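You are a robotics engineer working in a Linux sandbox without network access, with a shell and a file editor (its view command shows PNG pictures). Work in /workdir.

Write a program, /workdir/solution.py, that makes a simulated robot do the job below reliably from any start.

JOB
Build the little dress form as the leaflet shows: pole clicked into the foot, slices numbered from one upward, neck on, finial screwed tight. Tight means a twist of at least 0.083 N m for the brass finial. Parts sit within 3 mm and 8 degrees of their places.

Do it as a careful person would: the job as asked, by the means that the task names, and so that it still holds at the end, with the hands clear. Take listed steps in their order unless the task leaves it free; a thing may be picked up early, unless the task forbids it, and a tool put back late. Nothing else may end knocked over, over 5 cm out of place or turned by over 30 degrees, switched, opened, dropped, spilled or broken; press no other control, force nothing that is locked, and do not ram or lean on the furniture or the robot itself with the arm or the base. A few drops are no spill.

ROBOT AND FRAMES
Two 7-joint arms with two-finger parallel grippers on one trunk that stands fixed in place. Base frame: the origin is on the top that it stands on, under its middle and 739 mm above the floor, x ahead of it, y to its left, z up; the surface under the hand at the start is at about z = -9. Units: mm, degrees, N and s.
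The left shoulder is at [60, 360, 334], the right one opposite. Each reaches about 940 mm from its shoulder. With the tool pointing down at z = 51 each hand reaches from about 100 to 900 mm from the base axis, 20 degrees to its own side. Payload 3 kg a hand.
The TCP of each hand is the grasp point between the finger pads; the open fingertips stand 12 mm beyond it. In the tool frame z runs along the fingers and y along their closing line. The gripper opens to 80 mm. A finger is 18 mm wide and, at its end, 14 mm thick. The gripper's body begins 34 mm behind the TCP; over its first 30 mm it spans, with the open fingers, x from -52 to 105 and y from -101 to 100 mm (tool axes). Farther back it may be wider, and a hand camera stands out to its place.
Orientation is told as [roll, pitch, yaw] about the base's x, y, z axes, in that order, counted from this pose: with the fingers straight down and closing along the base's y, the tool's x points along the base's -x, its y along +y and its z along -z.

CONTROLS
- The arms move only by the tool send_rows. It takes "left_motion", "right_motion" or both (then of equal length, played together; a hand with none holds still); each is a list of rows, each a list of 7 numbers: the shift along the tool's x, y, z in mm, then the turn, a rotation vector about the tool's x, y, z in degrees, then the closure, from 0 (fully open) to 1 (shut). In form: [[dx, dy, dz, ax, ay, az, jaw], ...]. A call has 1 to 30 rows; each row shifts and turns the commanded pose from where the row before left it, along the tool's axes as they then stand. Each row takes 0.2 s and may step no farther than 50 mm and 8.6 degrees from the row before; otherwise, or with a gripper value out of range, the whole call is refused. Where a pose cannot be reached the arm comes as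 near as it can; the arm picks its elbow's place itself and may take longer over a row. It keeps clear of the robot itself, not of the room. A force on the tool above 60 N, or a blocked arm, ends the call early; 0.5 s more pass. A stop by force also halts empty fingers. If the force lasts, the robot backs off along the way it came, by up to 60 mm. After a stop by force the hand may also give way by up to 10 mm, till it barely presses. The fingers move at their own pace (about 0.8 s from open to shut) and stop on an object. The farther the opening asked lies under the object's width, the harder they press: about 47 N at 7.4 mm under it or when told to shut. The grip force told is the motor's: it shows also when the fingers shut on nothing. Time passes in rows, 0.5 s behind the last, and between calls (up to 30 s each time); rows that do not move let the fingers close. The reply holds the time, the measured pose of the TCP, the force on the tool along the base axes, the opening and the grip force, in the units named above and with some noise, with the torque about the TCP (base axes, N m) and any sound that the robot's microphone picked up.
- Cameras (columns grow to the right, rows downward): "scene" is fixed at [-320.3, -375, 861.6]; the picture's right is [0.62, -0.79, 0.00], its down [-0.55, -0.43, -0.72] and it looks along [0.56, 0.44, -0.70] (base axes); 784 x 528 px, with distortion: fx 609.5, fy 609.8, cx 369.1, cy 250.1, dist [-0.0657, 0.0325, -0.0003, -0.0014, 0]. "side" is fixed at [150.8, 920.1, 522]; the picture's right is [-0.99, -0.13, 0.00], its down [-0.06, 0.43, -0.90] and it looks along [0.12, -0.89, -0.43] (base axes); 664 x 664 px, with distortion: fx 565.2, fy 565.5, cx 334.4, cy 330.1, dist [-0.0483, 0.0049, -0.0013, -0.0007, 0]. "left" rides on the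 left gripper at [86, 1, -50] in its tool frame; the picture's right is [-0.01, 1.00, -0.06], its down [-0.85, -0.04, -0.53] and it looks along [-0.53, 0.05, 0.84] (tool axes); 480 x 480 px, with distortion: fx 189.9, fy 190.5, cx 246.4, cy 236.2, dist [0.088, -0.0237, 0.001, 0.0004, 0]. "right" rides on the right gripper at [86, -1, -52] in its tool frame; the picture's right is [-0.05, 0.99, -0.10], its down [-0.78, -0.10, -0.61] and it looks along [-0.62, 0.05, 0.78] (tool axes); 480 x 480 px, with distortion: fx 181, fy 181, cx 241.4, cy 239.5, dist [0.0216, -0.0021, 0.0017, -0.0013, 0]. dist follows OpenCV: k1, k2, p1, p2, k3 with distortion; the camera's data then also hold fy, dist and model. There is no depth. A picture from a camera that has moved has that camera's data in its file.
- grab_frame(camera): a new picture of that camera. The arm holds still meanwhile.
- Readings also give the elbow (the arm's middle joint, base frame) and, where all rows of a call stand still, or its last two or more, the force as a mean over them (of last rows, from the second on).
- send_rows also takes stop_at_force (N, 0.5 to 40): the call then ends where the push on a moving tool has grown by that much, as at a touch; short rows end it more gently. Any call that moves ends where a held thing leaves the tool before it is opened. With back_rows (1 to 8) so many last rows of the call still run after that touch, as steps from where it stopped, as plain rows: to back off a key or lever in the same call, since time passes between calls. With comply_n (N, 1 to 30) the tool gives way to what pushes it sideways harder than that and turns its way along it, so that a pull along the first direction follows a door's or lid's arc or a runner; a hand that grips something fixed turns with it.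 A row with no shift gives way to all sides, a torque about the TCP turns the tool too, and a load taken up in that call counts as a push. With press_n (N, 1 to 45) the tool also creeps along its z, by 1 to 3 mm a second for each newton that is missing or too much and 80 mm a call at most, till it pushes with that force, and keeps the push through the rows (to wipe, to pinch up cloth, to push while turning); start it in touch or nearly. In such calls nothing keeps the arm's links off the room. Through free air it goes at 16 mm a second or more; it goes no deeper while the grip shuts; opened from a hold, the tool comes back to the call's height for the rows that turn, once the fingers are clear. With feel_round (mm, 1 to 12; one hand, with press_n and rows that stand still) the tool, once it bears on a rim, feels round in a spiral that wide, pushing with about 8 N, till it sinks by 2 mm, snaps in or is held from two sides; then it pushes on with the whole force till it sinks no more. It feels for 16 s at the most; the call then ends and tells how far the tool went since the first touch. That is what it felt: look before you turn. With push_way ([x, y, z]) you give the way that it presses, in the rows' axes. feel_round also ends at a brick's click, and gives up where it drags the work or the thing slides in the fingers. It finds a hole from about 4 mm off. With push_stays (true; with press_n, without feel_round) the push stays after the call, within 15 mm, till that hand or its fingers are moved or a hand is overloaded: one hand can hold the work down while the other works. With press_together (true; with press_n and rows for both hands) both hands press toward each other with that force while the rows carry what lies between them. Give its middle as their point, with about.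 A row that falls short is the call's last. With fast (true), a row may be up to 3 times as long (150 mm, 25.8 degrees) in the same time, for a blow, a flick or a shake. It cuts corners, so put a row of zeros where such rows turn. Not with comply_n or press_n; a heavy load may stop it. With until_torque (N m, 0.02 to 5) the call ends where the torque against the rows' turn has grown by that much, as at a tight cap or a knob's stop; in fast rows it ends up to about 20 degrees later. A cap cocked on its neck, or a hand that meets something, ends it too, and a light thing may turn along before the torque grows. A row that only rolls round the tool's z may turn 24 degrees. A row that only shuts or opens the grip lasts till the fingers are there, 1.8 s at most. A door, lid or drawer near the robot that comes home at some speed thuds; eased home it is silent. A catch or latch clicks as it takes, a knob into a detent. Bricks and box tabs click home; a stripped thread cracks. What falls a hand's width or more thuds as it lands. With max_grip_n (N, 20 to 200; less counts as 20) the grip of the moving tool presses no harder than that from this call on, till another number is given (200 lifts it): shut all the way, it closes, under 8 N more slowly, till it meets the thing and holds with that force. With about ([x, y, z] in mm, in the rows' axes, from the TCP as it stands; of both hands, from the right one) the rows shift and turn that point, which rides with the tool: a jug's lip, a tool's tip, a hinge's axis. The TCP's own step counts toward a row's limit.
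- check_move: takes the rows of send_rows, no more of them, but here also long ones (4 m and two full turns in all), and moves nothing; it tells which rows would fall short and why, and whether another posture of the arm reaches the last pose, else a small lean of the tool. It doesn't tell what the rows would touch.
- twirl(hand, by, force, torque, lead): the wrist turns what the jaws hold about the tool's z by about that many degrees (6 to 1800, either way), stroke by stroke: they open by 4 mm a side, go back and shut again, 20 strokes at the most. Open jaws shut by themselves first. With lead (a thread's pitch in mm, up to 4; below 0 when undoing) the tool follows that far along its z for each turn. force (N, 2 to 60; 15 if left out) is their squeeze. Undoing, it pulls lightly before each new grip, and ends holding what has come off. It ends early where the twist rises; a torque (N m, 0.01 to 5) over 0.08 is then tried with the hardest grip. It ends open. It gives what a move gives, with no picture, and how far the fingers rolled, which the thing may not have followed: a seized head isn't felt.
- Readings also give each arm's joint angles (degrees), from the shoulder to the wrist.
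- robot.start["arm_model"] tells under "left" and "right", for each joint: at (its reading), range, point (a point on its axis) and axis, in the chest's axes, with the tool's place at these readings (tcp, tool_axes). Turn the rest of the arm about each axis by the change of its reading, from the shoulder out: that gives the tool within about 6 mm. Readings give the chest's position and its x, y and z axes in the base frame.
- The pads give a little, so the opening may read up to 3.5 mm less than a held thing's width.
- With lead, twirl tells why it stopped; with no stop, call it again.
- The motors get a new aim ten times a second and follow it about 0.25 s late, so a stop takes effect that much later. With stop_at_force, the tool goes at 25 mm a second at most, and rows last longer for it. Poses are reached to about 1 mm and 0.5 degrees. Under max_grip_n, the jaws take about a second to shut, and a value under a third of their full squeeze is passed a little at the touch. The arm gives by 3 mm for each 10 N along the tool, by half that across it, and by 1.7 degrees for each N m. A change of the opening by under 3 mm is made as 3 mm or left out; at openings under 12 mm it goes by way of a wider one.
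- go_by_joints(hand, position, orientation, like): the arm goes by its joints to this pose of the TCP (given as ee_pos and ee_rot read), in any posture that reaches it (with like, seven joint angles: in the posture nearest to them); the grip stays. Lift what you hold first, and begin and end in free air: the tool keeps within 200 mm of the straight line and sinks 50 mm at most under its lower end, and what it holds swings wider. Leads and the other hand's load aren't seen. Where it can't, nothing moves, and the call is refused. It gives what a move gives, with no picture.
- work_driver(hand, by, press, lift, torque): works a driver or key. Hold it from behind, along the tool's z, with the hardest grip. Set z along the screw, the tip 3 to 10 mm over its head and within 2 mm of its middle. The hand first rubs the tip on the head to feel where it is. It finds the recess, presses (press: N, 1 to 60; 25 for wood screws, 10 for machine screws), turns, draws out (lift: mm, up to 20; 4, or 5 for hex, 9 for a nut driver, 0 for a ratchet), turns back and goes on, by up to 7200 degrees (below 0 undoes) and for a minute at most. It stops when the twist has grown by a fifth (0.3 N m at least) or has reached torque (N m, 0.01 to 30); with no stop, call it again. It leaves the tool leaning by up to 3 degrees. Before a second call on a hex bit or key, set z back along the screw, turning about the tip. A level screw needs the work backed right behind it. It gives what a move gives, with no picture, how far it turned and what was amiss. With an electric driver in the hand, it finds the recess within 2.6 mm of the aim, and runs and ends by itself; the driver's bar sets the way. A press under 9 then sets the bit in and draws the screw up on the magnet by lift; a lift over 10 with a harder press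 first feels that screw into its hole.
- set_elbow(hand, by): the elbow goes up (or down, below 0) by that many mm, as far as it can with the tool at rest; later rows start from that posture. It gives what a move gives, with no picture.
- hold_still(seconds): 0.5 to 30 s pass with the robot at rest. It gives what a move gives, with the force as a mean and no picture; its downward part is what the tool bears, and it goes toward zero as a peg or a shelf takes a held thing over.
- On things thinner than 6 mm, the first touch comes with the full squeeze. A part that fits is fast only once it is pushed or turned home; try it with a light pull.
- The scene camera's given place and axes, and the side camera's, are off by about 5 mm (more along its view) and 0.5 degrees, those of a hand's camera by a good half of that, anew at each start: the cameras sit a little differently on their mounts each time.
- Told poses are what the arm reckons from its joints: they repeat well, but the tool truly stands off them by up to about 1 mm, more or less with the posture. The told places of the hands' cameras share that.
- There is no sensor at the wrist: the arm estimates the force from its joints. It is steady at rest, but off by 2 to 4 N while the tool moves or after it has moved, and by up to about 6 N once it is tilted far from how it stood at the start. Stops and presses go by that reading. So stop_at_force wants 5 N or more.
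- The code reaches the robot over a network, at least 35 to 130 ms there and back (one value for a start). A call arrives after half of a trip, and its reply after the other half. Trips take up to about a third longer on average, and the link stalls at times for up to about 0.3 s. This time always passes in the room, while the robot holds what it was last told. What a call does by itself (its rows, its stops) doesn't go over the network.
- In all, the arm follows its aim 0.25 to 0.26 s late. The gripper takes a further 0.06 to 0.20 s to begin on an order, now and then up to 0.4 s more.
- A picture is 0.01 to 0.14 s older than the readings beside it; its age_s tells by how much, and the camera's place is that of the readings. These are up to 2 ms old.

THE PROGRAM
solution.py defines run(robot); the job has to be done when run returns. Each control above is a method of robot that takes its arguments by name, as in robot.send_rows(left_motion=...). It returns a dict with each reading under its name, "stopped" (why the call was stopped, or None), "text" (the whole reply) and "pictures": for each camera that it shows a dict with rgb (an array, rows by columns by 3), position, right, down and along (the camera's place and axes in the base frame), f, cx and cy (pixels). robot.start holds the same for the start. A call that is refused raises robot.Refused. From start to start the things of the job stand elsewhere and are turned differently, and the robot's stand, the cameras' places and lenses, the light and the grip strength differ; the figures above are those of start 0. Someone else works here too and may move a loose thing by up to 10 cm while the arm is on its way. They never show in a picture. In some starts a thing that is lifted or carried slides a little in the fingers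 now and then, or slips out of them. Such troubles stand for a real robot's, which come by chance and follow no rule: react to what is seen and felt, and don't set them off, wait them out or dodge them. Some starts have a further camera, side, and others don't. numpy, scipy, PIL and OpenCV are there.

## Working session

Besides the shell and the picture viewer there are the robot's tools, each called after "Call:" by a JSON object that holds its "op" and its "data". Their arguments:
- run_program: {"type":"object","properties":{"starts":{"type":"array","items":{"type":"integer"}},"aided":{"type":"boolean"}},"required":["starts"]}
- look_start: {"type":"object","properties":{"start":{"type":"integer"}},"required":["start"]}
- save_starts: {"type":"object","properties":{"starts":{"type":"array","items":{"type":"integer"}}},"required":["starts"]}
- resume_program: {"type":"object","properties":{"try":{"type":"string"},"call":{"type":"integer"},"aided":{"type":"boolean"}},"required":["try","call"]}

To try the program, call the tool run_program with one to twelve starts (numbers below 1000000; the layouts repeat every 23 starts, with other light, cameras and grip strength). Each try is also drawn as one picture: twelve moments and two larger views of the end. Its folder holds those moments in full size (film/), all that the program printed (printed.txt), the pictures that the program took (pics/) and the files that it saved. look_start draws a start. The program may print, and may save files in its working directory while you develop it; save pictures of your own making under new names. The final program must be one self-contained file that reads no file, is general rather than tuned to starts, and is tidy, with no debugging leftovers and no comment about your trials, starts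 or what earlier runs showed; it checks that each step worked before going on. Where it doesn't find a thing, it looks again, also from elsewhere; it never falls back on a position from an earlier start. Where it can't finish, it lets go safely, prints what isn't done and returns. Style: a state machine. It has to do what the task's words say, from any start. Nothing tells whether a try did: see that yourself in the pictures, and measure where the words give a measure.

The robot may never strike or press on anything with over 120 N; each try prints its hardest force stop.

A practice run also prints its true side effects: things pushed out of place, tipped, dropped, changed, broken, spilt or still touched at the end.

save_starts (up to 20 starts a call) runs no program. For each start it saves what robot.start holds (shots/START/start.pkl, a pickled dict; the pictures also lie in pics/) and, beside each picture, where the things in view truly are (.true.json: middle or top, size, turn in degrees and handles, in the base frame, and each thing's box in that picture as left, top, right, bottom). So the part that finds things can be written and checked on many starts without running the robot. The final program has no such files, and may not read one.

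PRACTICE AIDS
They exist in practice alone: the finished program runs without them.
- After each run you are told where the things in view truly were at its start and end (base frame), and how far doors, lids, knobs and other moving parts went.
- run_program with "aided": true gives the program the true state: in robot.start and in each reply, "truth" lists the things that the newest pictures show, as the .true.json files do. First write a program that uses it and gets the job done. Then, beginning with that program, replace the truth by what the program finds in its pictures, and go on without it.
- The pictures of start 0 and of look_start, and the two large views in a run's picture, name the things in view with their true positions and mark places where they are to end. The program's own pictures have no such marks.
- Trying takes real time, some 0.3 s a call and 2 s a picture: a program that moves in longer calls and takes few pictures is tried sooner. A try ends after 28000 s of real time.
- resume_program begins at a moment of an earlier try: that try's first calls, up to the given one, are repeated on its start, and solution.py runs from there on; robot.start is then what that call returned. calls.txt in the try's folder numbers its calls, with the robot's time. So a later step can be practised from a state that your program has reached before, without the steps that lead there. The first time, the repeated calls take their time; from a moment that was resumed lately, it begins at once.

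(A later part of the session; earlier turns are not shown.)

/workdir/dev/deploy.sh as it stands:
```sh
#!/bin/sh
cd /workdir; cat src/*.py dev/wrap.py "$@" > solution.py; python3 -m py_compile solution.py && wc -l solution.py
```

Call:
{"op": "run_program", "data": {"starts": [1012,1013,1014,1015,1016,1017,1018,1019,1020,1021,1022,1023]}}

```text
start 1012: the program ran to its end; ended at 623 s after 385 calls; force stops 0; side effects: none; picture: runs/043_start1012/film.png
truly, at the start (base frame, mm): iron foot middle [291.0, -13.0, 24.0], turned -95.0 degrees; number one slice middle [263.0, -360.0, 2.0], turned 82.0 degrees; number two slice middle [271.0, -119.0, 5.0], turned -117.0 degrees; number three slice middle [125.0, 56.0, -1.0], turned 97.0 degrees; number four slice middle [334.0, 298.0, 5.0], turned -1.0 degrees; number five slice middle [387.0, 18.0, 5.0], turned -6.0 degrees; number six slice middle [376.0, 141.0, 5.0], turned 179.0 degrees; number seven slice middle [219.0, 293.0, 5.0], turned -166.0 degrees; number eight slice middle [153.0, -220.0, 5.0], turned 77.0 degrees; wooden neck middle [485.0, 309.0, 3.0], turned -7.0 degrees; flat pole middle [359.0, -116.0, 84.0], turned 79.0 degrees; brass finial middle [440.0, 288.0, 11.0], turned -16.0 degrees; leaflet middle [557.0, -68.0, 124.0], turned -102.0 degrees; orange t-shirt middle [359.0, 520.0, 22.0], its own corners (two of the hem, then the upper outer ends) [[366.0, 484.0, -2.0], [374.0, 510.0, -7.0], [453.0, 560.0, -8.0], [254.0, 512.0, -7.0]], the middle of its top edge [349.0, 566.0, -7.0], 21% lying open; blue work board middle [292.0, 2.0, 6.0], turned -101.0 degrees
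truly, at the end (base frame, mm): iron foot middle [292.0, -12.0, 24.0], turned -109.0 degrees; number one slice middle [292.0, -12.0, 59.0], turned 70.0 degrees; number two slice middle [292.0, -12.0, 74.0], turned -112.0 degrees; number three slice middle [292.0, -13.0, 89.0], turned 70.0 degrees; number four slice middle [292.0, -13.0, 103.0], turned -109.0 degrees; number five slice middle [291.0, -12.0, 118.0], turned 71.0 degrees; number six slice middle [292.0, -12.0, 133.0], turned 72.0 degrees; number seven slice middle [292.0, -12.0, 148.0], turned 72.0 degrees; number eight slice middle [292.0, -12.0, 163.0], turned 70.0 degrees; wooden neck middle [292.0, -12.0, 179.0], turned -109.0 degrees; flat pole middle [292.0, -12.0, 114.0], turned 70.0 degrees; brass finial middle [292.0, -12.0, 203.0], turned 98.0 degrees
The finial has taken a twist of at least 0.25 N m.
The dress form is built.

start 1013: the program ran to its end; ended at 762 s after 445 calls; force stops 0; side effects: none; picture: runs/043_start1013/film.png
truly, at the start (base frame, mm): iron foot middle [322.0, -90.0, 33.0], turned 19.0 degrees; number one slice middle [373.0, -372.0, 12.0], turned 34.0 degrees; number two slice middle [281.0, 117.0, 12.0], turned -58.0 degrees; number three slice middle [202.0, -127.0, 10.0], turned -173.0 degrees; number four slice middle [504.0, 198.0, 11.0], turned -157.0 degrees; number five slice middle [451.0, -1.0, 12.0], turned -89.0 degrees; number six slice middle [377.0, -226.0, 12.0], turned -91.0 degrees; number seven slice middle [419.0, 97.0, 12.0], turned -74.0 degrees; number eight slice middle [486.0, -329.0, 12.0], turned 93.0 degrees; wooden neck middle [422.0, 211.0, 13.0], turned 35.0 degrees; flat pole middle [464.0, -181.0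, 97.0], turned -87.0 degrees; brass finial middle [206.0, 213.0, 19.0], turned 128.0 degrees; leaflet middle [627.0, -161.0, 131.0], turned -87.0 degrees; blue work board middle [364.0, -78.0, 14.0], turned -87.0 degrees
truly, at the end (base frame, mm): iron foot middle [323.0, -89.0, 33.0], turned -2.0 degrees; number one slice middle [323.0, -89.0, 70.0], turned -2.0 degrees; number two slice middle [323.0, -90.0, 85.0], turned -2.0 degrees; number three slice middle [323.0, -89.0, 101.0], turned -179.0 degrees; number four slice middle [323.0, -89.0, 117.0], turned 176.0 degrees; number five slice middle [323.0, -89.0, 133.0], turned 178.0 degrees; number six slice middle [323.0, -89.0, 149.0], turned -1.0 degrees; number seven slice middle [323.0, -89.0, 164.0], turned 179.0 degrees; number eight slice middle [323.0, -89.0, 180.0], turned 179.0 degrees; wooden neck middle [322.0, -90.0, 197.0], turned -2.0 degrees; flat pole middle [323.0, -89.0, 128.0], turned -2.0 degrees; brass finial middle [323.0, -89.0, 223.0], turned -95.0 degrees; leaflet middle [627.0, -161.0, 131.0], turned -87.0 degrees
FETCH: slice 1 did not come up
LINE_UP: the right arm was stopped on its way: stopped (right hand): the held thing left the tool; the commanded pose is now the measured one
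The finial has taken a twist of at least 0.28 N m.
The dress form is built.

start 1014: the program ran to its end; ended at 640 s after 392 calls; force stops 0; side effects: none; picture: runs/043_start1014/film.png
truly, at the start (base frame, mm): iron foot middle [395.0, -51.0, 26.0], turned -1.0 degrees; number one slice middle [218.0, -55.0, 7.0], turned 89.0 degrees; number two slice middle [348.0, -250.0, 7.0], turned 47.0 degrees; number three slice middle [245.0, 48.0, 7.0], turned -88.0 degrees; number four slice middle [372.0, 233.0, 7.0], turned -45.0 degrees; number five slice middle [445.0, 140.0, 7.0], turned -41.0 degrees; number six slice middle [365.0, 68.0, 7.0], turned 138.0 degrees; number seven slice middle [219.0, -235.0, 7.0], turned -5.0 degrees; number eight slice middle [337.0, -414.0, 4.0], turned -107.0 degrees; wooden neck middle [439.0, 258.0, 8.0], turned 28.0 degrees; flat pole middle [423.0, -167.0, 86.0], turned -88.0 degrees; brass finial middle [479.0, 221.0, 13.0], turned 104.0 degrees; leaflet middle [615.0, -129.0, 126.0], turned -98.0 degrees; blue work board middle [341.0, -60.0, 8.0], turned -93.0 degrees; orange t-shirt middle [359.0, 440.0, 24.0], its own corners (two of the hem, then the upper outer ends) [[370.0, 405.0, 0.0], [375.0, 431.0, -5.0], [448.0, 491.0, -5.0], [256.0, 418.0, -5.0]], the middle of its top edge [344.0, 484.0, -5.0], 21% lying open
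truly, at the end (base frame, mm): iron foot middle [397.0, -51.0, 26.0], turned -60.0 degrees; number one slice middle [397.0, -51.0, 61.0], turned 120.0 degrees; number two slice middle [397.0, -51.0, 75.0], turned -56.0 degrees; number three slice middle [397.0, -51.0, 90.0], turned -58.0 degrees; number four slice middle [397.0, -51.0, 105.0], turned -58.0 degrees; number five slice middle [397.0, -51.0, 120.0], turned -58.0 degrees; number six slice middle [398.0, -50.0, 135.0], turned 122.0 degrees; number seven slice middle [397.0, -50.0, 149.0], turned -58.0 degrees; number eight slice middle [397.0, -50.0, 164.0], turned -58.0 degrees; wooden neck middle [397.0, -50.0, 180.0], turned -58.0 degrees; flat pole middle [397.0, -51.0, 116.0], turned -60.0 degrees; brass finial middle [397.0, -51.0, 204.0], turned 159.0 degrees
INSPECT: the pole is not to be seen in its place
The finial has taken a twist of at least 0.23 N m.
The dress form is built.

start 1015: the program ran to its end; ended at 822 s after 471 calls; force stops 0; side effects: none; picture: runs/043_start1015/film.png
truly, at the start (base frame, mm): iron foot middle [368.0, 106.0, 29.0], turned -148.0 degrees; number one slice middle [420.0, 274.0, 8.0], turned -173.0 degrees; number two slice middle [305.0, 246.0, 8.0], turned -92.0 degrees; number three slice middle [218.0, 0.0, 8.0], turned -114.0 degrees; number four slice middle [206.0, 315.0, 8.0], turned -132.0 degrees; number five slice middle [393.0, -37.0, 8.0], turned 150.0 degrees; number six slice middle [319.0, -217.0, 8.0], turned 128.0 degrees; number seven slice middle [204.0, 395.0, 8.0], turned 7.0 degrees; number eight slice middle [524.0, -177.0, 8.0], turned -11.0 degrees; wooden neck middle [392.0, 414.0, 9.0], turned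 175.0 degrees; flat pole middle [458.0, -2.0, 93.0], turned -84.0 degrees; brass finial middle [246.0, 247.0, 15.0], turned -127.0 degrees; leaflet middle [612.0, 177.0, 126.0], turned -83.0 degrees; blue work board middle [352.0, 96.0, 9.0], turned -84.0 degrees; orange t-shirt middle [262.0, 611.0, 24.0], its own corners (two of the hem, then the upper outer ends) [[279.0, 578.0, 0.0], [280.0, 605.0, -5.0], [340.0, 677.0, -5.0], [164.0, 572.0, -5.0]], the middle of its top edge [239.0, 652.0, -4.0], 21% lying open
truly, at the end (base frame, mm): iron foot middle [367.0, 106.0, 29.0], turned -163.0 degrees; number one slice middle [367.0, 106.0, 66.0], turned -163.0 degrees; number two slice middle [368.0, 106.0, 82.0], turned -162.0 degrees; number three slice middle [367.0, 106.0, 97.0], turned -162.0 degrees; number four slice middle [367.0, 107.0, 113.0], turned -163.0 degrees; number five slice middle [367.0, 107.0, 129.0], turned -163.0 degrees; number six slice middle [367.0, 106.0, 145.0], turned -162.0 degrees; number seven slice middle [367.0, 106.0, 161.0], turned 16.0 degrees; number eight slice middle [368.0, 106.0, 177.0], turned 18.0 degrees; wooden neck middle [367.0, 106.0, 194.0], turned -161.0 degrees; flat pole middle [367.0, 106.0, 125.0], turned -162.0 degrees; brass finial middle [367.0, 106.0, 219.0], turned 166.0 degrees; leaflet middle [612.0, 177.0, 126.0], turned -83.0 degrees
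LINE_UP: the right arm was stopped on its way: stopped (right hand): the held thing left the tool; the commanded pose is now the measured one
INSPECT: the neck is not to be seen in its place
The finial has taken a twist of at least 0.11 N m.
The dress form is built.

start 1016: the program ran to its end; ended at 726 s after 428 calls; force stops 0; side effects: none; picture: runs/043_start1016/film.png
truly, at the start (base frame, mm): iron foot middle [334.0, 4.0, 29.0], turned -179.0 degrees; number one slice middle [432.0, -175.0, 9.0], turned -126.0 degrees; number two slice middle [226.0, 159.0, 8.0], turned -115.0 degrees; number three slice middle [453.0, -26.0, 9.0], turned 0.0 degrees; number four slice middle [370.0, 208.0, 9.0], turned -149.0 degrees; number five slice middle [472.0, 140.0, 9.0], turned 155.0 degrees; number six slice middle [244.0, -215.0, 9.0], turned 46.0 degrees; number seven slice middle [261.0, -89.0, 9.0], turned 80.0 degrees; number eight slice middle [415.0, -340.0, 9.0], turned 48.0 degrees; wooden neck middle [290.0, 297.0, 10.0], turned 41.0 degrees; flat pole middle [445.0, -113.0, 89.0], turned 85.0 degrees; brass finial middle [247.0, 325.0, 14.0], turned -128.0 degrees; leaflet middle [638.0, -47.0, 129.0], turned -94.0 degrees; orange t-shirt middle [373.0, 519.0, 27.0], its own corners (two of the hem, then the upper outer ends) [[384.0, 484.0, 3.0], [389.0, 510.0, -2.0], [463.0, 569.0, -3.0], [270.0, 499.0, -2.0]], the middle of its top edge [359.0, 564.0, -2.0], 21% lying open
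truly, at the end (base frame, mm): iron foot middle [335.0, 5.0, 29.0], turned -179.0 degrees; number one slice middle [334.0, 5.0, 63.0], turned -180.0 degrees; number two slice middle [335.0, 5.0, 78.0], turned -179.0 degrees; number three slice middle [334.0, 5.0, 93.0], turned -1.0 degrees; number four slice middle [335.0, 5.0, 108.0], turned -179.0 degrees; number five slice middle [334.0, 5.0, 123.0], turned -179.0 degrees; number six slice middle [334.0, 5.0, 137.0], turned 1.0 degrees; number seven slice middle [334.0, 5.0, 152.0], turned 0.0 degrees; number eight slice middle [334.0, 5.0, 167.0], turned -179.0 degrees; wooden neck middle [334.0, 5.0, 183.0], turned 1.0 degrees; flat pole middle [335.0, 5.0, 119.0], turned -179.0 degrees; brass finial middle [335.0, 5.0, 207.0], turned 74.0 degrees
INSPECT: the neck is not to be seen in its place
FETCH: the finial is not where it was
The finial has taken a twist of at least 0.26 N m.
The dress form is built.

start 1017: the program ran to its end; ended at 620 s after 365 calls; force stops 0; side effects: none; picture: runs/043_start1017/film.png
truly, at the start (base frame, mm): iron foot middle [307.0, 14.0, 25.0], turned -3.0 degrees; number one slice middle [318.0, -149.0, 5.0], turned 116.0 degrees; number two slice middle [219.0, 213.0, 4.0], turned -68.0 degrees; number three slice middle [188.0, -55.0, 5.0], turned 86.0 degrees; number four slice middle [444.0, 29.0, 5.0], turned 82.0 degrees; number five slice middle [360.0, 224.0, 5.0], turned 136.0 degrees; number six slice middle [215.0, -251.0, 5.0], turned 22.0 degrees; number seven slice middle [393.0, 142.0, 5.0], turned -112.0 degrees; number eight slice middle [418.0, -277.0, 5.0], turned -64.0 degrees; wooden neck middle [312.0, 322.0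, 6.0], turned -63.0 degrees; flat pole middle [411.0, -100.0, 85.0], turned 81.0 degrees; brass finial middle [447.0, 311.0, 12.0], turned 13.0 degrees; leaflet middle [601.0, -25.0, 125.0], turned -99.0 degrees; blue work board middle [339.0, 16.0, 7.0], turned -99.0 degrees; orange t-shirt middle [389.0, 536.0, 23.0], its own corners (two of the hem, then the upper outer ends) [[397.0, 500.0, -1.0], [404.0, 526.0, -7.0], [482.0, 579.0, -7.0], [284.0, 524.0, -7.0]], the middle of its top edge [378.0, 582.0, -6.0], 21% lying open
truly, at the end (base frame, mm): iron foot middle [307.0, 15.0, 25.0], turned -10.0 degrees; number one slice middle [307.0, 15.0, 60.0], turned 167.0 degrees; number two slice middle [307.0, 15.0, 75.0], turned 167.0 degrees; number three slice middle [307.0, 16.0, 90.0], turned -10.0 degrees; number four slice middle [307.0, 15.0, 104.0], turned -10.0 degrees; number five slice middle [306.0, 16.0, 119.0], turned 169.0 degrees; number six slice middle [306.0, 15.0, 134.0], turned -9.0 degrees; number seven slice middle [307.0, 15.0, 149.0], turned 171.0 degrees; number eight slice middle [307.0, 15.0, 164.0], turned -11.0 degrees; wooden neck middle [307.0, 15.0, 180.0], turned -9.0 degrees; flat pole middle [307.0, 15.0, 115.0], turned 169.0 degrees; brass finial middle [307.0, 15.0, 205.0], turned 69.0 degrees
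FETCH: the fingers missed slice 8
The finial has taken a twist of at least 0.12 N m.
The dress form is built.

start 1018: the program ran to its end; ended at 640 s after 427 calls; force stops 1, the hardest at 138 N; side effects: none; picture: runs/043_start1018/film.png
truly, at the start (base frame, mm): iron foot middle [285.0, -44.0, 24.0], turned 6.0 degrees; number one slice middle [168.0, -106.0, 4.0], turned 135.0 degrees; number two slice middle [183.0, 235.0, 3.0], turned 114.0 degrees; number three slice middle [180.0, -271.0, 4.0], turned -145.0 degrees; number four slice middle [441.0, 144.0, 4.0], turned 68.0 degrees; number five slice middle [426.0, 287.0, 4.0], turned -80.0 degrees; number six slice middle [328.0, 190.0, 4.0], turned -165.0 degrees; number seven slice middle [306.0, -177.0, 4.0], turned -150.0 degrees; number eight slice middle [392.0, -282.0, 4.0], turned -172.0 degrees; wooden neck middle [237.0, 116.0, 5.0], turned 178.0 degrees; flat pole middle [373.0, -117.0, 84.0], turned 82.0 degrees; brass finial middle [234.0, 314.0, 11.0], turned 73.0 degrees; leaflet middle [561.0, -38.0, 124.0], turned -98.0 degrees; blue work board middle [299.0, -3.0, 5.0], turned -98.0 degrees; orange t-shirt middle [338.0, 518.0, 21.0], its own corners (two of the hem, then the upper outer ends) [[346.0, 482.0, -2.0], [353.0, 509.0, -8.0], [430.0, 564.0, -8.0], [233.0, 504.0, -8.0]], the middle of its top edge [326.0, 564.0, -7.0], 21% lying open
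truly, at the end (base frame, mm): iron foot middle [284.0, -45.0, 24.0], turned 5.0 degrees; number one slice middle [284.0, -45.0, 58.0], turned -175.0 degrees; number two slice middle [284.0, -45.0, 73.0], turned 6.0 degrees; number three slice middle [284.0, -44.0, 88.0], turned -175.0 degrees; number four slice middle [284.0, -45.0, 103.0], turned 4.0 degrees; number five slice middle [284.0, -45.0, 118.0], turned -174.0 degrees; number six slice middle [284.0, -45.0, 133.0], turned -175.0 degrees; number seven slice middle [284.0, -45.0, 148.0], turned -174.0 degrees; number eight slice middle [284.0, -45.0, 163.0], turned -175.0 degrees; wooden neck middle [284.0, -44.0, 179.0], turned -175.0 degrees; flat pole middle [284.0, -45.0, 114.0], turned -175.0 degrees; brass finial middle [284.0, -45.0, 203.0], turned 98.0 degrees
FETCH: the fingers missed slice 8
FETCH: slice 8 did not come up
LOWER: the neck did not go onto the form
The finial has taken a twist of at least 0.09 N m.
The dress form is built.

start 1019: the program ran to its end; ended at 636 s after 379 calls; force stops 0; side effects: none; picture: runs/043_start1019/film.png
truly, at the start (base frame, mm): iron foot middle [307.0, 40.0, 26.0], turned -170.0 degrees; number one slice middle [276.0, 342.0, 5.0], turned 60.0 degrees; number two slice middle [208.0, 218.0, 4.0], turned -52.0 degrees; number three slice middle [179.0, -4.0, 3.0], turned 53.0 degrees; number four slice middle [460.0, 181.0, 5.0], turned -128.0 degrees; number five slice middle [345.0, 195.0, 5.0], turned 109.0 degrees; number six slice middle [286.0, -239.0, 5.0], turned 53.0 degrees; number seven slice middle [430.0, 83.0, 5.0], turned 13.0 degrees; number eight slice middle [462.0, -284.0, 5.0], turned -9.0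 degrees; wooden neck middle [349.0, 286.0, 6.0], turned 134.0 degrees; flat pole middle [428.0, -97.0, 90.0], turned 84.0 degrees; brass finial middle [492.0, 289.0, 12.0], turned 50.0 degrees; leaflet middle [609.0, -12.0, 124.0], turned -97.0 degrees; orange t-shirt middle [374.0, 540.0, 22.0], its own corners (two of the hem, then the upper outer ends) [[384.0, 505.0, -2.0], [390.0, 531.0, -8.0], [465.0, 588.0, -8.0], [270.0, 524.0, -8.0]], the middle of its top edge [361.0, 585.0, -7.0], 21% lying open
truly, at the end (base frame, mm): iron foot middle [308.0, 41.0, 26.0], turned 171.0 degrees; number one slice middle [308.0, 41.0, 63.0], turned -10.0 degrees; number two slice middle [308.0, 41.0, 79.0], turned 173.0 degrees; number three slice middle [308.0, 41.0, 95.0], turned -10.0 degrees; number four slice middle [308.0, 41.0, 110.0], turned 170.0 degrees; number five slice middle [309.0, 41.0, 126.0], turned 172.0 degrees; number six slice middle [309.0, 42.0, 142.0], turned -9.0 degrees; number seven slice middle [308.0, 42.0, 158.0], turned -9.0 degrees; number eight slice middle [308.0, 42.0, 174.0], turned 171.0 degrees; wooden neck middle [308.0, 42.0, 191.0], turned 171.0 degrees; flat pole middle [308.0, 41.0, 122.0], turned 170.0 degrees; brass finial middle [308.0, 41.0, 217.0], turned -110.0 degrees
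FETCH: slice 8 is not where it was
The finial has taken a twist of at least 0.24 N m.
The dress form is built.

start 1020: the program ran to its end; ended at 643 s after 408 calls; force stops 0; side effects: none; picture: runs/043_start1020/film.png
truly, at the start (base frame, mm): iron foot middle [319.0, -173.0, 30.0], turned 97.0 degrees; number one slice middle [301.0, -433.0, 11.0], turned -165.0 degrees; number two slice middle [269.0, -29.0, 11.0], turned -153.0 degrees; number three slice middle [138.0, -161.0, 5.0], turned 48.0 degrees; number four slice middle [502.0, 149.0, 9.0], turned -53.0 degrees; number five slice middle [437.0, -164.0, 11.0], turned 178.0 degrees; number six slice middle [341.0, -289.0, 11.0], turned -96.0 degrees; number seven slice middle [412.0, 4.0, 11.0], turned -170.0 degrees; number eight slice middle [457.0, -404.0, 11.0], turned 176.0 degrees; wooden neck middle [424.0, 162.0, 12.0], turned 83.0 degrees; flat pole middle [426.0, -254.0, 90.0], turned -92.0 degrees; brass finial middle [207.0, 158.0, 15.0], turned -2.0 degrees; leaflet middle [594.0, -145.0, 130.0], turned -93.0 degrees; blue work board middle [340.0, -150.0, 12.0], turned -92.0 degrees
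truly, at the end (base frame, mm): iron foot middle [319.0, -173.0, 30.0], turned 95.0 degrees; number one slice middle [319.0, -173.0, 64.0], turned 95.0 degrees; number two slice middle [319.0, -172.0, 79.0], turned 95.0 degrees; number three slice middle [319.0, -173.0, 94.0], turned 95.0 degrees; number four slice middle [319.0, -173.0, 109.0], turned -85.0 degrees; number five slice middle [319.0, -173.0, 123.0], turned -85.0 degrees; number six slice middle [319.0, -172.0, 138.0], turned -85.0 degrees; number seven slice middle [319.0, -173.0, 153.0], turned 95.0 degrees; number eight slice middle [319.0, -173.0, 168.0], turned -85.0 degrees; wooden neck middle [319.0, -172.0, 183.0], turned 95.0 degrees; flat pole middle [319.0, -173.0, 119.0], turned 95.0 degrees; brass finial middle [319.0, -173.0, 207.0], turned -150.0 degrees; leaflet middle [594.0, -145.0, 130.0], turned -93.0 degrees; orange t-shirt middle [324.0, 372.0, 28.0], its own corners (two of the hem, then the upper outer ends) [[336.0, 338.0, 4.0], [340.0, 365.0, -1.0], [410.0, 427.0, -1.0], [221.0, 347.0, -1.0]], the middle of its top edge [307.0, 416.0, 0.0], 21% lying open
FETCH: slice 8 did not come up
The finial has taken a twist of at least 0.15 N m.
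The dress form is built.

start 1021: the program ran to its end; ended at 669 s after 397 calls; force stops 0; side effects: none; picture: runs/043_start1021/film.png
truly, at the start (base frame, mm): iron foot middle [382.0, -170.0, 26.0], turned -93.0 degrees; number one slice middle [446.0, 27.0, 6.0], turned 91.0 degrees; number two slice middle [265.0, -166.0, 6.0], turned 117.0 degrees; number three slice middle [229.0, 67.0, 6.0], turned 104.0 degrees; number four slice middle [383.0, 218.0, 1.0], turned -24.0 degrees; number five slice middle [381.0, -287.0, 6.0], turned -14.0 degrees; number six slice middle [369.0, -36.0, 6.0], turned -115.0 degrees; number seven slice middle [406.0, -413.0, 6.0], turned -3.0 degrees; number eight slice middle [559.0, -432.0, 5.0], turned 19.0 degrees; wooden neck middle [453.0, 104.0, 7.0], turned 129.0 degrees; flat pole middle [476.0, -249.0, 86.0], turned -86.0 degrees; brass finial middle [281.0, 173.0, 11.0], turned -40.0 degrees; leaflet middle [636.0, -98.0, 126.0], turned -84.0 degrees; blue work board middle [375.0, -156.0, 8.0], turned -84.0 degrees; orange t-shirt middle [289.0, 371.0, 24.0], its own corners (two of the hem, then the upper outer ends) [[306.0, 339.0, 0.0], [306.0, 366.0, -6.0], [367.0, 438.0, -6.0], [191.0, 333.0, -6.0]], the middle of its top edge [266.0, 413.0, -5.0], 21% lying open
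truly, at the end (base frame, mm): iron foot middle [384.0, -170.0, 26.0], turned -93.0 degrees; number one slice middle [384.0, -170.0, 61.0], turned 88.0 degrees; number two slice middle [384.0, -170.0, 76.0], turned 87.0 degrees; number three slice middle [384.0, -170.0, 91.0], turned 86.0 degrees; number four slice middle [384.0, -170.0, 106.0], turned -96.0 degrees; number five slice middle [384.0, -170.0, 120.0], turned 86.0 degrees; number six slice middle [384.0, -169.0, 135.0], turned -95.0 degrees; number seven slice middle [384.0, -169.0, 150.0], turned -95.0 degrees; number eight slice middle [384.0, -170.0, 166.0], turned 86.0 degrees; wooden neck middle [384.0, -170.0, 182.0], turned 86.0 degrees; flat pole middle [384.0, -170.0, 116.0], turned 86.0 degrees; brass finial middle [384.0, -170.0, 206.0], turned -141.0 degrees
FETCH: the pole did not come up
LINE_UP: the right arm was stopped on its way: stopped (right hand): the held thing left the tool; the commanded pose is now the measured one
The finial has taken a twist of at least 0.36 N m.
The dress form is built.

start 1022: the program ran to its end; ended at 593 s after 379 calls; force stops 0; side effects: none; picture: runs/043_start1022/film.png
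truly, at the start (base frame, mm): iron foot middle [330.0, -15.0, 27.0], turned -97.0 degrees; number one slice middle [223.0, -326.0, 6.0], turned 18.0 degrees; number two slice middle [200.0, 169.0, 5.0], turned 18.0 degrees; number three slice middle [356.0, -258.0, 7.0], turned -83.0 degrees; number four slice middle [357.0, 349.0, 4.0], turned -52.0 degrees; number five slice middle [430.0, 9.0, 7.0], turned 129.0 degrees; number six slice middle [176.0, -116.0, 7.0], turned -28.0 degrees; number seven slice middle [312.0, 131.0, 7.0], turned 65.0 degrees; number eight slice middle [304.0, -121.0, 7.0], turned -67.0 degrees; wooden neck middle [471.0, 291.0, 8.0], turned -26.0 degrees; flat pole middle [390.0, -119.0, 87.0], turned -105.0 degrees; brass finial middle [245.0, 277.0, 13.0], turned -9.0 degrees; leaflet middle [587.0, -56.0, 126.0], turned -99.0 degrees
truly, at the end (base frame, mm): iron foot middle [330.0, -15.0, 27.0], turned -98.0 degrees; number one slice middle [330.0, -15.0, 61.0], turned 82.0 degrees; number two slice middle [330.0, -15.0, 76.0], turned 82.0 degrees; number three slice middle [330.0, -14.0, 92.0], turned 82.0 degrees; number four slice middle [330.0, -15.0, 107.0], turned -97.0 degrees; number five slice middle [331.0, -15.0, 122.0], turned -97.0 degrees; number six slice middle [330.0, -15.0, 137.0], turned -97.0 degrees; number seven slice middle [330.0, -15.0, 152.0], turned -98.0 degrees; number eight slice middle [330.0, -14.0, 167.0], turned 83.0 degrees; wooden neck middle [330.0, -15.0, 183.0], turned -97.0 degrees; flat pole middle [330.0, -15.0, 118.0], turned -98.0 degrees; brass finial middle [330.0, -15.0, 207.0], turned -50.0 degrees
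The finial has taken a twist of at least 0.14 N m.
The dress form is built.

start 1023: the program ran to its end; ended at 794 s after 397 calls; force stops 0; side effects: none; picture: runs/043_start1023/film.png
truly, at the start (base frame, mm): iron foot middle [343.0, -45.0, 27.0], turned -171.0 degrees; number one slice middle [334.0, 76.0, 6.0], turned 137.0 degrees; number two slice middle [204.0, 91.0, 6.0], turned -121.0 degrees; number three slice middle [196.0, -92.0, 4.0], turned -113.0 degrees; number four slice middle [396.0, 290.0, 6.0], turned -101.0 degrees; number five slice middle [450.0, -6.0, 6.0], turned -115.0 degrees; number six slice middle [383.0, -226.0, 6.0], turned 121.0 degrees; number seven slice middle [523.0, -337.0, 6.0], turned -112.0 degrees; number eight slice middle [276.0, -320.0, 6.0], turned 44.0 degrees; wooden neck middle [454.0, 175.0, 7.0], turned 111.0 degrees; flat pole middle [462.0, -162.0, 91.0], turned 95.0 degrees; brass finial middle [412.0, 183.0, 13.0], turned 108.0 degrees; leaflet middle [622.0, -43.0, 125.0], turned -84.0 degrees; blue work board middle [358.0, -62.0, 8.0], turned -85.0 degrees
truly, at the end (base frame, mm): iron foot middle [343.0, -45.0, 27.0], turned -172.0 degrees; number one slice middle [343.0, -45.0, 64.0], turned -171.0 degrees; number two slice middle [343.0, -45.0, 80.0], turned -171.0 degrees; number three slice middle [343.0, -45.0, 96.0], turned -171.0 degrees; number four slice middle [343.0, -45.0, 112.0], turned -171.0 degrees; number five slice middle [343.0, -45.0, 128.0], turned -168.0 degrees; number six slice middle [343.0, -46.0, 144.0], turned -170.0 degrees; number seven slice middle [45.0, 233.0, 0.0], turned 2.0 degrees; number eight slice middle [276.0, -320.0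, 6.0], turned 44.0 degrees; wooden neck middle [454.0, 175.0, 7.0], turned 111.0 degrees; flat pole middle [343.0, -45.0, 123.0], turned -172.0 degrees; brass finial middle [412.0, 183.0, 13.0], turned 108.0 degrees
LINE_UP: the right arm was stopped on its way: stopped (right hand): the held thing left the tool; the commanded pose is now the measured one
FETCH: no hand can get at slice 7
FETCH: no hand can get at slice 7
FETCH: no hand can get at slice 7
FETCH: no hand can get at slice 7
FETCH: no hand can get at slice 7
FETCH: no hand can get at slice 7
FETCH: no hand can get at slice 7
FETCH: no hand can get at slice 7
Not done: slice 7, slice 8, the neck, the finial
```

```bash
cd /workdir && ls runs/043_start1018 runs/043_start1018/pics | head -80; grep -n -i "force\|stop" runs/043_start1018/calls.txt | head -60; head -c 1500 runs/043_start1018/calls.txt
```

```text
runs/043_start1018:
calls.txt
film
film.png
pics
printed.txt
solution.py

runs/043_start1018/pics:
000_left.json
000_left.png
000_right.json
000_right.png
000_scene.json
000_scene.png
000_side.json
000_side.png
008_left.json
008_left.png
011_left.json
011_left.png
013_left.json
013_left.png
016_left.json
016_left.png
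018_left.json
018_left.png
023_right.json
023_right.png
026_right.json
026_right.png
028_right.json
028_right.png
031_right.json
031_right.png
033_right.json
033_right.png
037_right.json
037_right.png
044_right.json
044_right.png
047_right.json
047_right.png
071_right.json
071_right.png
078_left.json
078_left.png
085_left.json
085_left.png
087_left.json
087_left.png
094_left.json
094_left.png
099_right.json
099_right.png
106_right.json
106_right.png
108_right.json
108_right.png
115_right.json
115_right.png
120_left.json
120_left.png
127_left.json
127_left.png
129_left.json
129_left.png
136_left.json
136_left.png
139_left.json
139_left.png
146_left.json
146_left.png
149_left.json
149_left.png
156_left.json
156_left.png
159_left.json
159_left.png
166_left.json
1 1.8 s send_rows
2 3.4 s send_rows
3 4.6 s go_by_joints
4 6.1 s go_by_joints
5 7.3 s send_rows
6 9.5 s go_by_joints
7 9.5 s grab_frame
8 11.4 s go_by_joints
9 11.5 s grab_frame
10 15.6 s go_by_joints
11 15.6 s grab_frame
12 18.3 s go_by_joints
13 18.4 s grab_frame
14 21.5 s go_by_joints
15 21.6 s grab_frame
16 25.4 s go_by_joints
17 26.6 s send_rows
18 28.8 s go_by_joints
19 28.9 s grab_frame
20 31.1 s go_by_joints
21 31.2 s grab_frame
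22 35.5 s go_by_joints
23 35.6 s grab_frame
24 38.5 s go_by_joints
25 38.5 s grab_frame
26 42.4 s go_by_joints
27 42.5 s grab_frame
28 67.5 s send_rows
29 71.0 s go_by_joints
30 71.0 s grab_frame
31 72.0 s send_rows
32 74.0 s send_rows
33 75.4 s send_rows
34 76.8 s send_rows
35 77.8 s send_rows
36 77.9 s grab_frame
37 80.7 s go_by_joints
38 80.8 s grab_frame
39 81.8 s send_rows
40 82.6 s send_rows
41 83.9 s send_rows
42 84.7 s send_rows
43 85.5 s send_rows
44 86.3 s send_rows
45 87.1 s send_rows
46 87.8 s send_rows
47 88.6 s send_rows
48 89.9 s send_rows
49 90.7 s send_rows
50 91.5 s send_rows
51 94.0 s send_rows
52 95.4 s send_rows
53 96.8 s send_rows
54 98.1 s send_rows
55 99.5 s send_rows
56 100.9 s send_rows
57 102.1 s send_rows
58 102.1 s grab_frame
59 106.8 s go_by_joints
60 108.1 s send_rows
61 112.6 s go_by_joints
62 114.0 s go_by_joints
63 114.0 s grab_frame
64 115.1 s send_rows
65 117.0 s send_rows
66 118.6 s send_rows
67 120.0 s send_rows
68 121.0 s send_rows
69 121.0 s grab_frame
70 123.0 s go_by_joints
71 123.1 s grab_frame
72 124
```

```bash
cd /workdir && cp solution.py dev/keep/final_043.py && dev/deploy.sh && cat dev/brief.py dev/part.sh; cat py; sed -n 1,80p dev/vt.py
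```

```text
2015 solution.py
import sys,re,glob
for d in sorted(glob.glob(f'/workdir/runs/{sys.argv[1]}_start*'),key=lambda d:int(d.split('start')[1])):
    L=open(d+'/log.txt').read().split('\n'); part=None; low={}; m={}; tw=[]; ev=[]
    for l in L:
        g=re.match(r'([a-z_]+) (\w+) call (\d+)',l)
        if g: st,part=g[1],g[2]; ev+=[f'{st}:{part}'] if st in('survey','set_down') and g[3]!='0' else []
        if 'lowered' in l: low[part]=low.get(part,0)+1
        if l.startswith('   mounted'): m.setdefault(part,[]).append((l.split()[2],l.replace(']','').split()[-1]))
        if l.startswith('   twist'): tw.append(l.split()[1])
        if 'left the tool' in l: ev.append(f'LOST {part} in {st}')
        if 'refused' in l: ev.append('refused')
        if 'Traceback' in l: ev.append('CRASH')
    print(d.split('/')[-1],'pecks',{k:v for k,v in low.items() if v>1},'weak',{k:v for k,v in m.items() if any(float(a)<.65 or abs(float(b))>2 for a,b in v)},'\n    twist',' '.join(tw),'\n   ',ev)
#!/bin/bash
# part.sh RUN PART [lines]
awk -v p="$2" '/^[a-z_]+ [a-z0-9]+ call/{on=($2==p)} on' runs/$1/log.txt | grep -v -E "reads|knob|hover off|eyes|err mean" | sed 's/; the c.*//; s/send_rows //' | cut -c1-150 | head -${3:-60}
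#!/bin/sh
# dev helper: build, then run python code from stdin with the dev tools loaded
cd /workdir; rm -f pics/a.png; dev/build.sh
{ echo "import sys; sys.path.insert(0,'/workdir/dev')"; echo "from vt import *"; echo "np.set_printoptions(precision=2,suppress=True,linewidth=170)"; cat; } > /tmp/t_$$.py
OMP_NUM_THREADS=1 OPENBLAS_NUM_THREADS=1 python3 /tmp/t_$$.py "$@"
import sys; sys.path.insert(0,'/workdir/dev')
from sol import *
import sol, pickle, time
from data import load, key, surveys
def eyes_of(st): return {s:Eye(st['pictures'][s],tool_pose(st[s+'_ee_pos'],st[s+'_ee_rot'])) for s in ('left','right')}
def views_of(d,eyes=None):
    eyes=eyes or eyes_of(d['start'])
    return [View(p,eyes[s],v.get('opening',80)) for v in d['views'] for s,p in v['pictures'].items()]
def true_bodies(T):
    sc=T['board']['size'][0]/656 if 'board' in T else T['pole']['size'][2]/167.2
    B={}
    for k,t in T.items():
        if k not in SHAPES or k in ('board','leaflet'): continue
        z=t['foot_top_z'][0] if t['tilt']<1 else t['centre'][2]-SHAPES[k].height*sc/2
        B[k]=Body(k,SHAPES[k],pose([*t['centre'][:2],z],(0,0,t['yaw'])),sc)
    B['holder']=Body('holder',SHAPES['holder'],moved(B['pole'].T,(0,0,-4)),sc)
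    return B
def draw(view,bodies,centre=None,half=60,size=300,others=(),dots=True):
    c=view.project(np.array(centre,float))[0] if centre is not None else np.array([240,240.])
    k=size/(2*half); M=np.array([[k,0,size/2-k*c[0]],[0,k,size/2-k*c[1]]])
    im=cv2.warpAffine(view.image.astype('u1'),M,(size,size),flags=cv2.INTER_CUBIC)
    for b in bodies if dots else []:
        e=Edges(view,b,[*bodies,*others])
        if not len(e): continue
        pts,px,n,_=e.geometry(view,b); off,tr=e.match(view,px,n,2)
        for p,o,t in zip(px@M[:,:2].T+M[:,2],off,tr):
            cv2.circle(im,tuple((p*8).astype(int)),6,(0,255,0) if abs(o)<.8 and t>.3 else (255,0,0),-1,cv2.LINE_AA,3)
    return im
def near(view,b,size=300,**kw):
    c=b.world(np.array([0,0,b.shape.height/2])); r=norm(b.shape.points-[0,0,b.shape.height/2],axis=1).max()
    half=1.25*r*view.focal[0]/max(30,(c-view.place)@view.T[:3,2])
    return draw(view,[b],c,half,size,**kw)
def save(ims,cols,name='a'):
    ims=list(ims)+[ims[0]*0]*(-len(ims)%cols)
    cv2.imwrite(f'/workdir/pics/{name}.png',np.vstack([np.hstack(ims[i:i+cols]) for i in range(0,len(ims),cols)])[...,::-1])
def label(im,t):
    cv2.putText(im,str(t),(3,14),0,.45,(255,255,0),1,cv2.LINE_AA); return im
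def close(run='014_start35'):
    d=pickle.load(open(f'/workdir/runs/{run}/close.pkl','rb')); V=views_of(d); B=true_bodies(d['T'])
    return d,V,B
def near_views(V,b,n=3):
    c=b.world(np.array([[0,0,b.shape.height*(.9 if b.name=='pole' else .5)]]))
    return sorted([v for v in V if v.shows(c)[0] and np.abs(v.project(c)[0]-240).max()<190],key=lambda v:norm(v.place-c))[:n]
def stock(V,verbose=False):
    room=Room([np.array([60,360,334.]),np.array([60,-360,334.])])
    board=find_board(V); room.furnish(board.T,board.scale)
    foot=room.things['foot']=find_foot(V,room)
    T=board.T@pose(HOLDER_ON_BOARD*board.scale,(0,0,90))
    room.things['holder']=Body('holder',SHAPES['holder'],T,board.scale)
    room.things['pole']=Body('pole',SHAPES['pole'],moved(T,(0,0,4)),board.scale)
    room.things['leaflet']=find_leaflet(V,room)
    room.things.update(find_parts(V,room,[*SLICES,'neck','finial']))
    bs=[board]+[b for k,b in room.things.items() if k!='leaflet']
    q=fit(bs,V,[LOOSE if tilt_of(b.T)>.5 else LEVEL for b in bs],calibrate=True,reaches=(3,3,2,2,1.5))
    room.furnish(board.T,board.scale)
    return room,{b.name:x for b,x in zip(bs,q)}
def report(s,room,q,T):
    bad=[];E=[]
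    for k in [*SLICES,'neck','finial','foot','pole','leaflet']:
        b=room.things.get(k); t=T[k]
        if b is None: bad.append(f'{k} MISSING'); continue
        c=b.world(np.array([96.5,0,0] if k=='leaflet' else [0,0,b.shape.height/2])); e=c-t['centre']; dy=wrap(yaw_of(b.T)-t['yaw']-90*(k=='leaflet'),180)*(k!='finial')
        if k=='leaflet': e[2]=0
        E.append(e[2])
        if norm(e[:2])>(1.3 if k!='leaflet' else 5) or abs(e[2])>2.5 or abs(dy)>2.5 or abs(tilt_of(b.T)-t['tilt'])>2.5: bad.append(f"{k} {e.round(1)} yaw {dy:.1f} tilt {tilt_of(b.T):.0f}/{t['tilt']}")
    print(s,'dz %.1f'%np.median(E),'q',np.array([q.get(k,0) for k in [*SLICES,'neck','finial','foot','pole']]),bad)
exec(open('/workdir/dev/aid.py').read())
class Fake:
    def __init__(s,st): s.start=st
def layout_room(s):
    import json,glob
    st=pickle.load(open(f'/workdir/shots/{s}/start.pkl','rb')); T={}
    for f in glob.glob(f'/workdir/shots/{s}/pics/*.true.json'):
        for t in json.load(open(f))['things']: T[key_(t['name'])]=t
    for k in surveys():
        if k%23==s: d=load(k); T=d['T']; st=d['start']
    link,room,L,R=make_arms(Fake(st)); true_room(room,T)
    for a in (L,R): link.readings[a.side+'_joint angles']=a.park_q
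    return link,room,L,R,T
def why(arm,q,opening):
```

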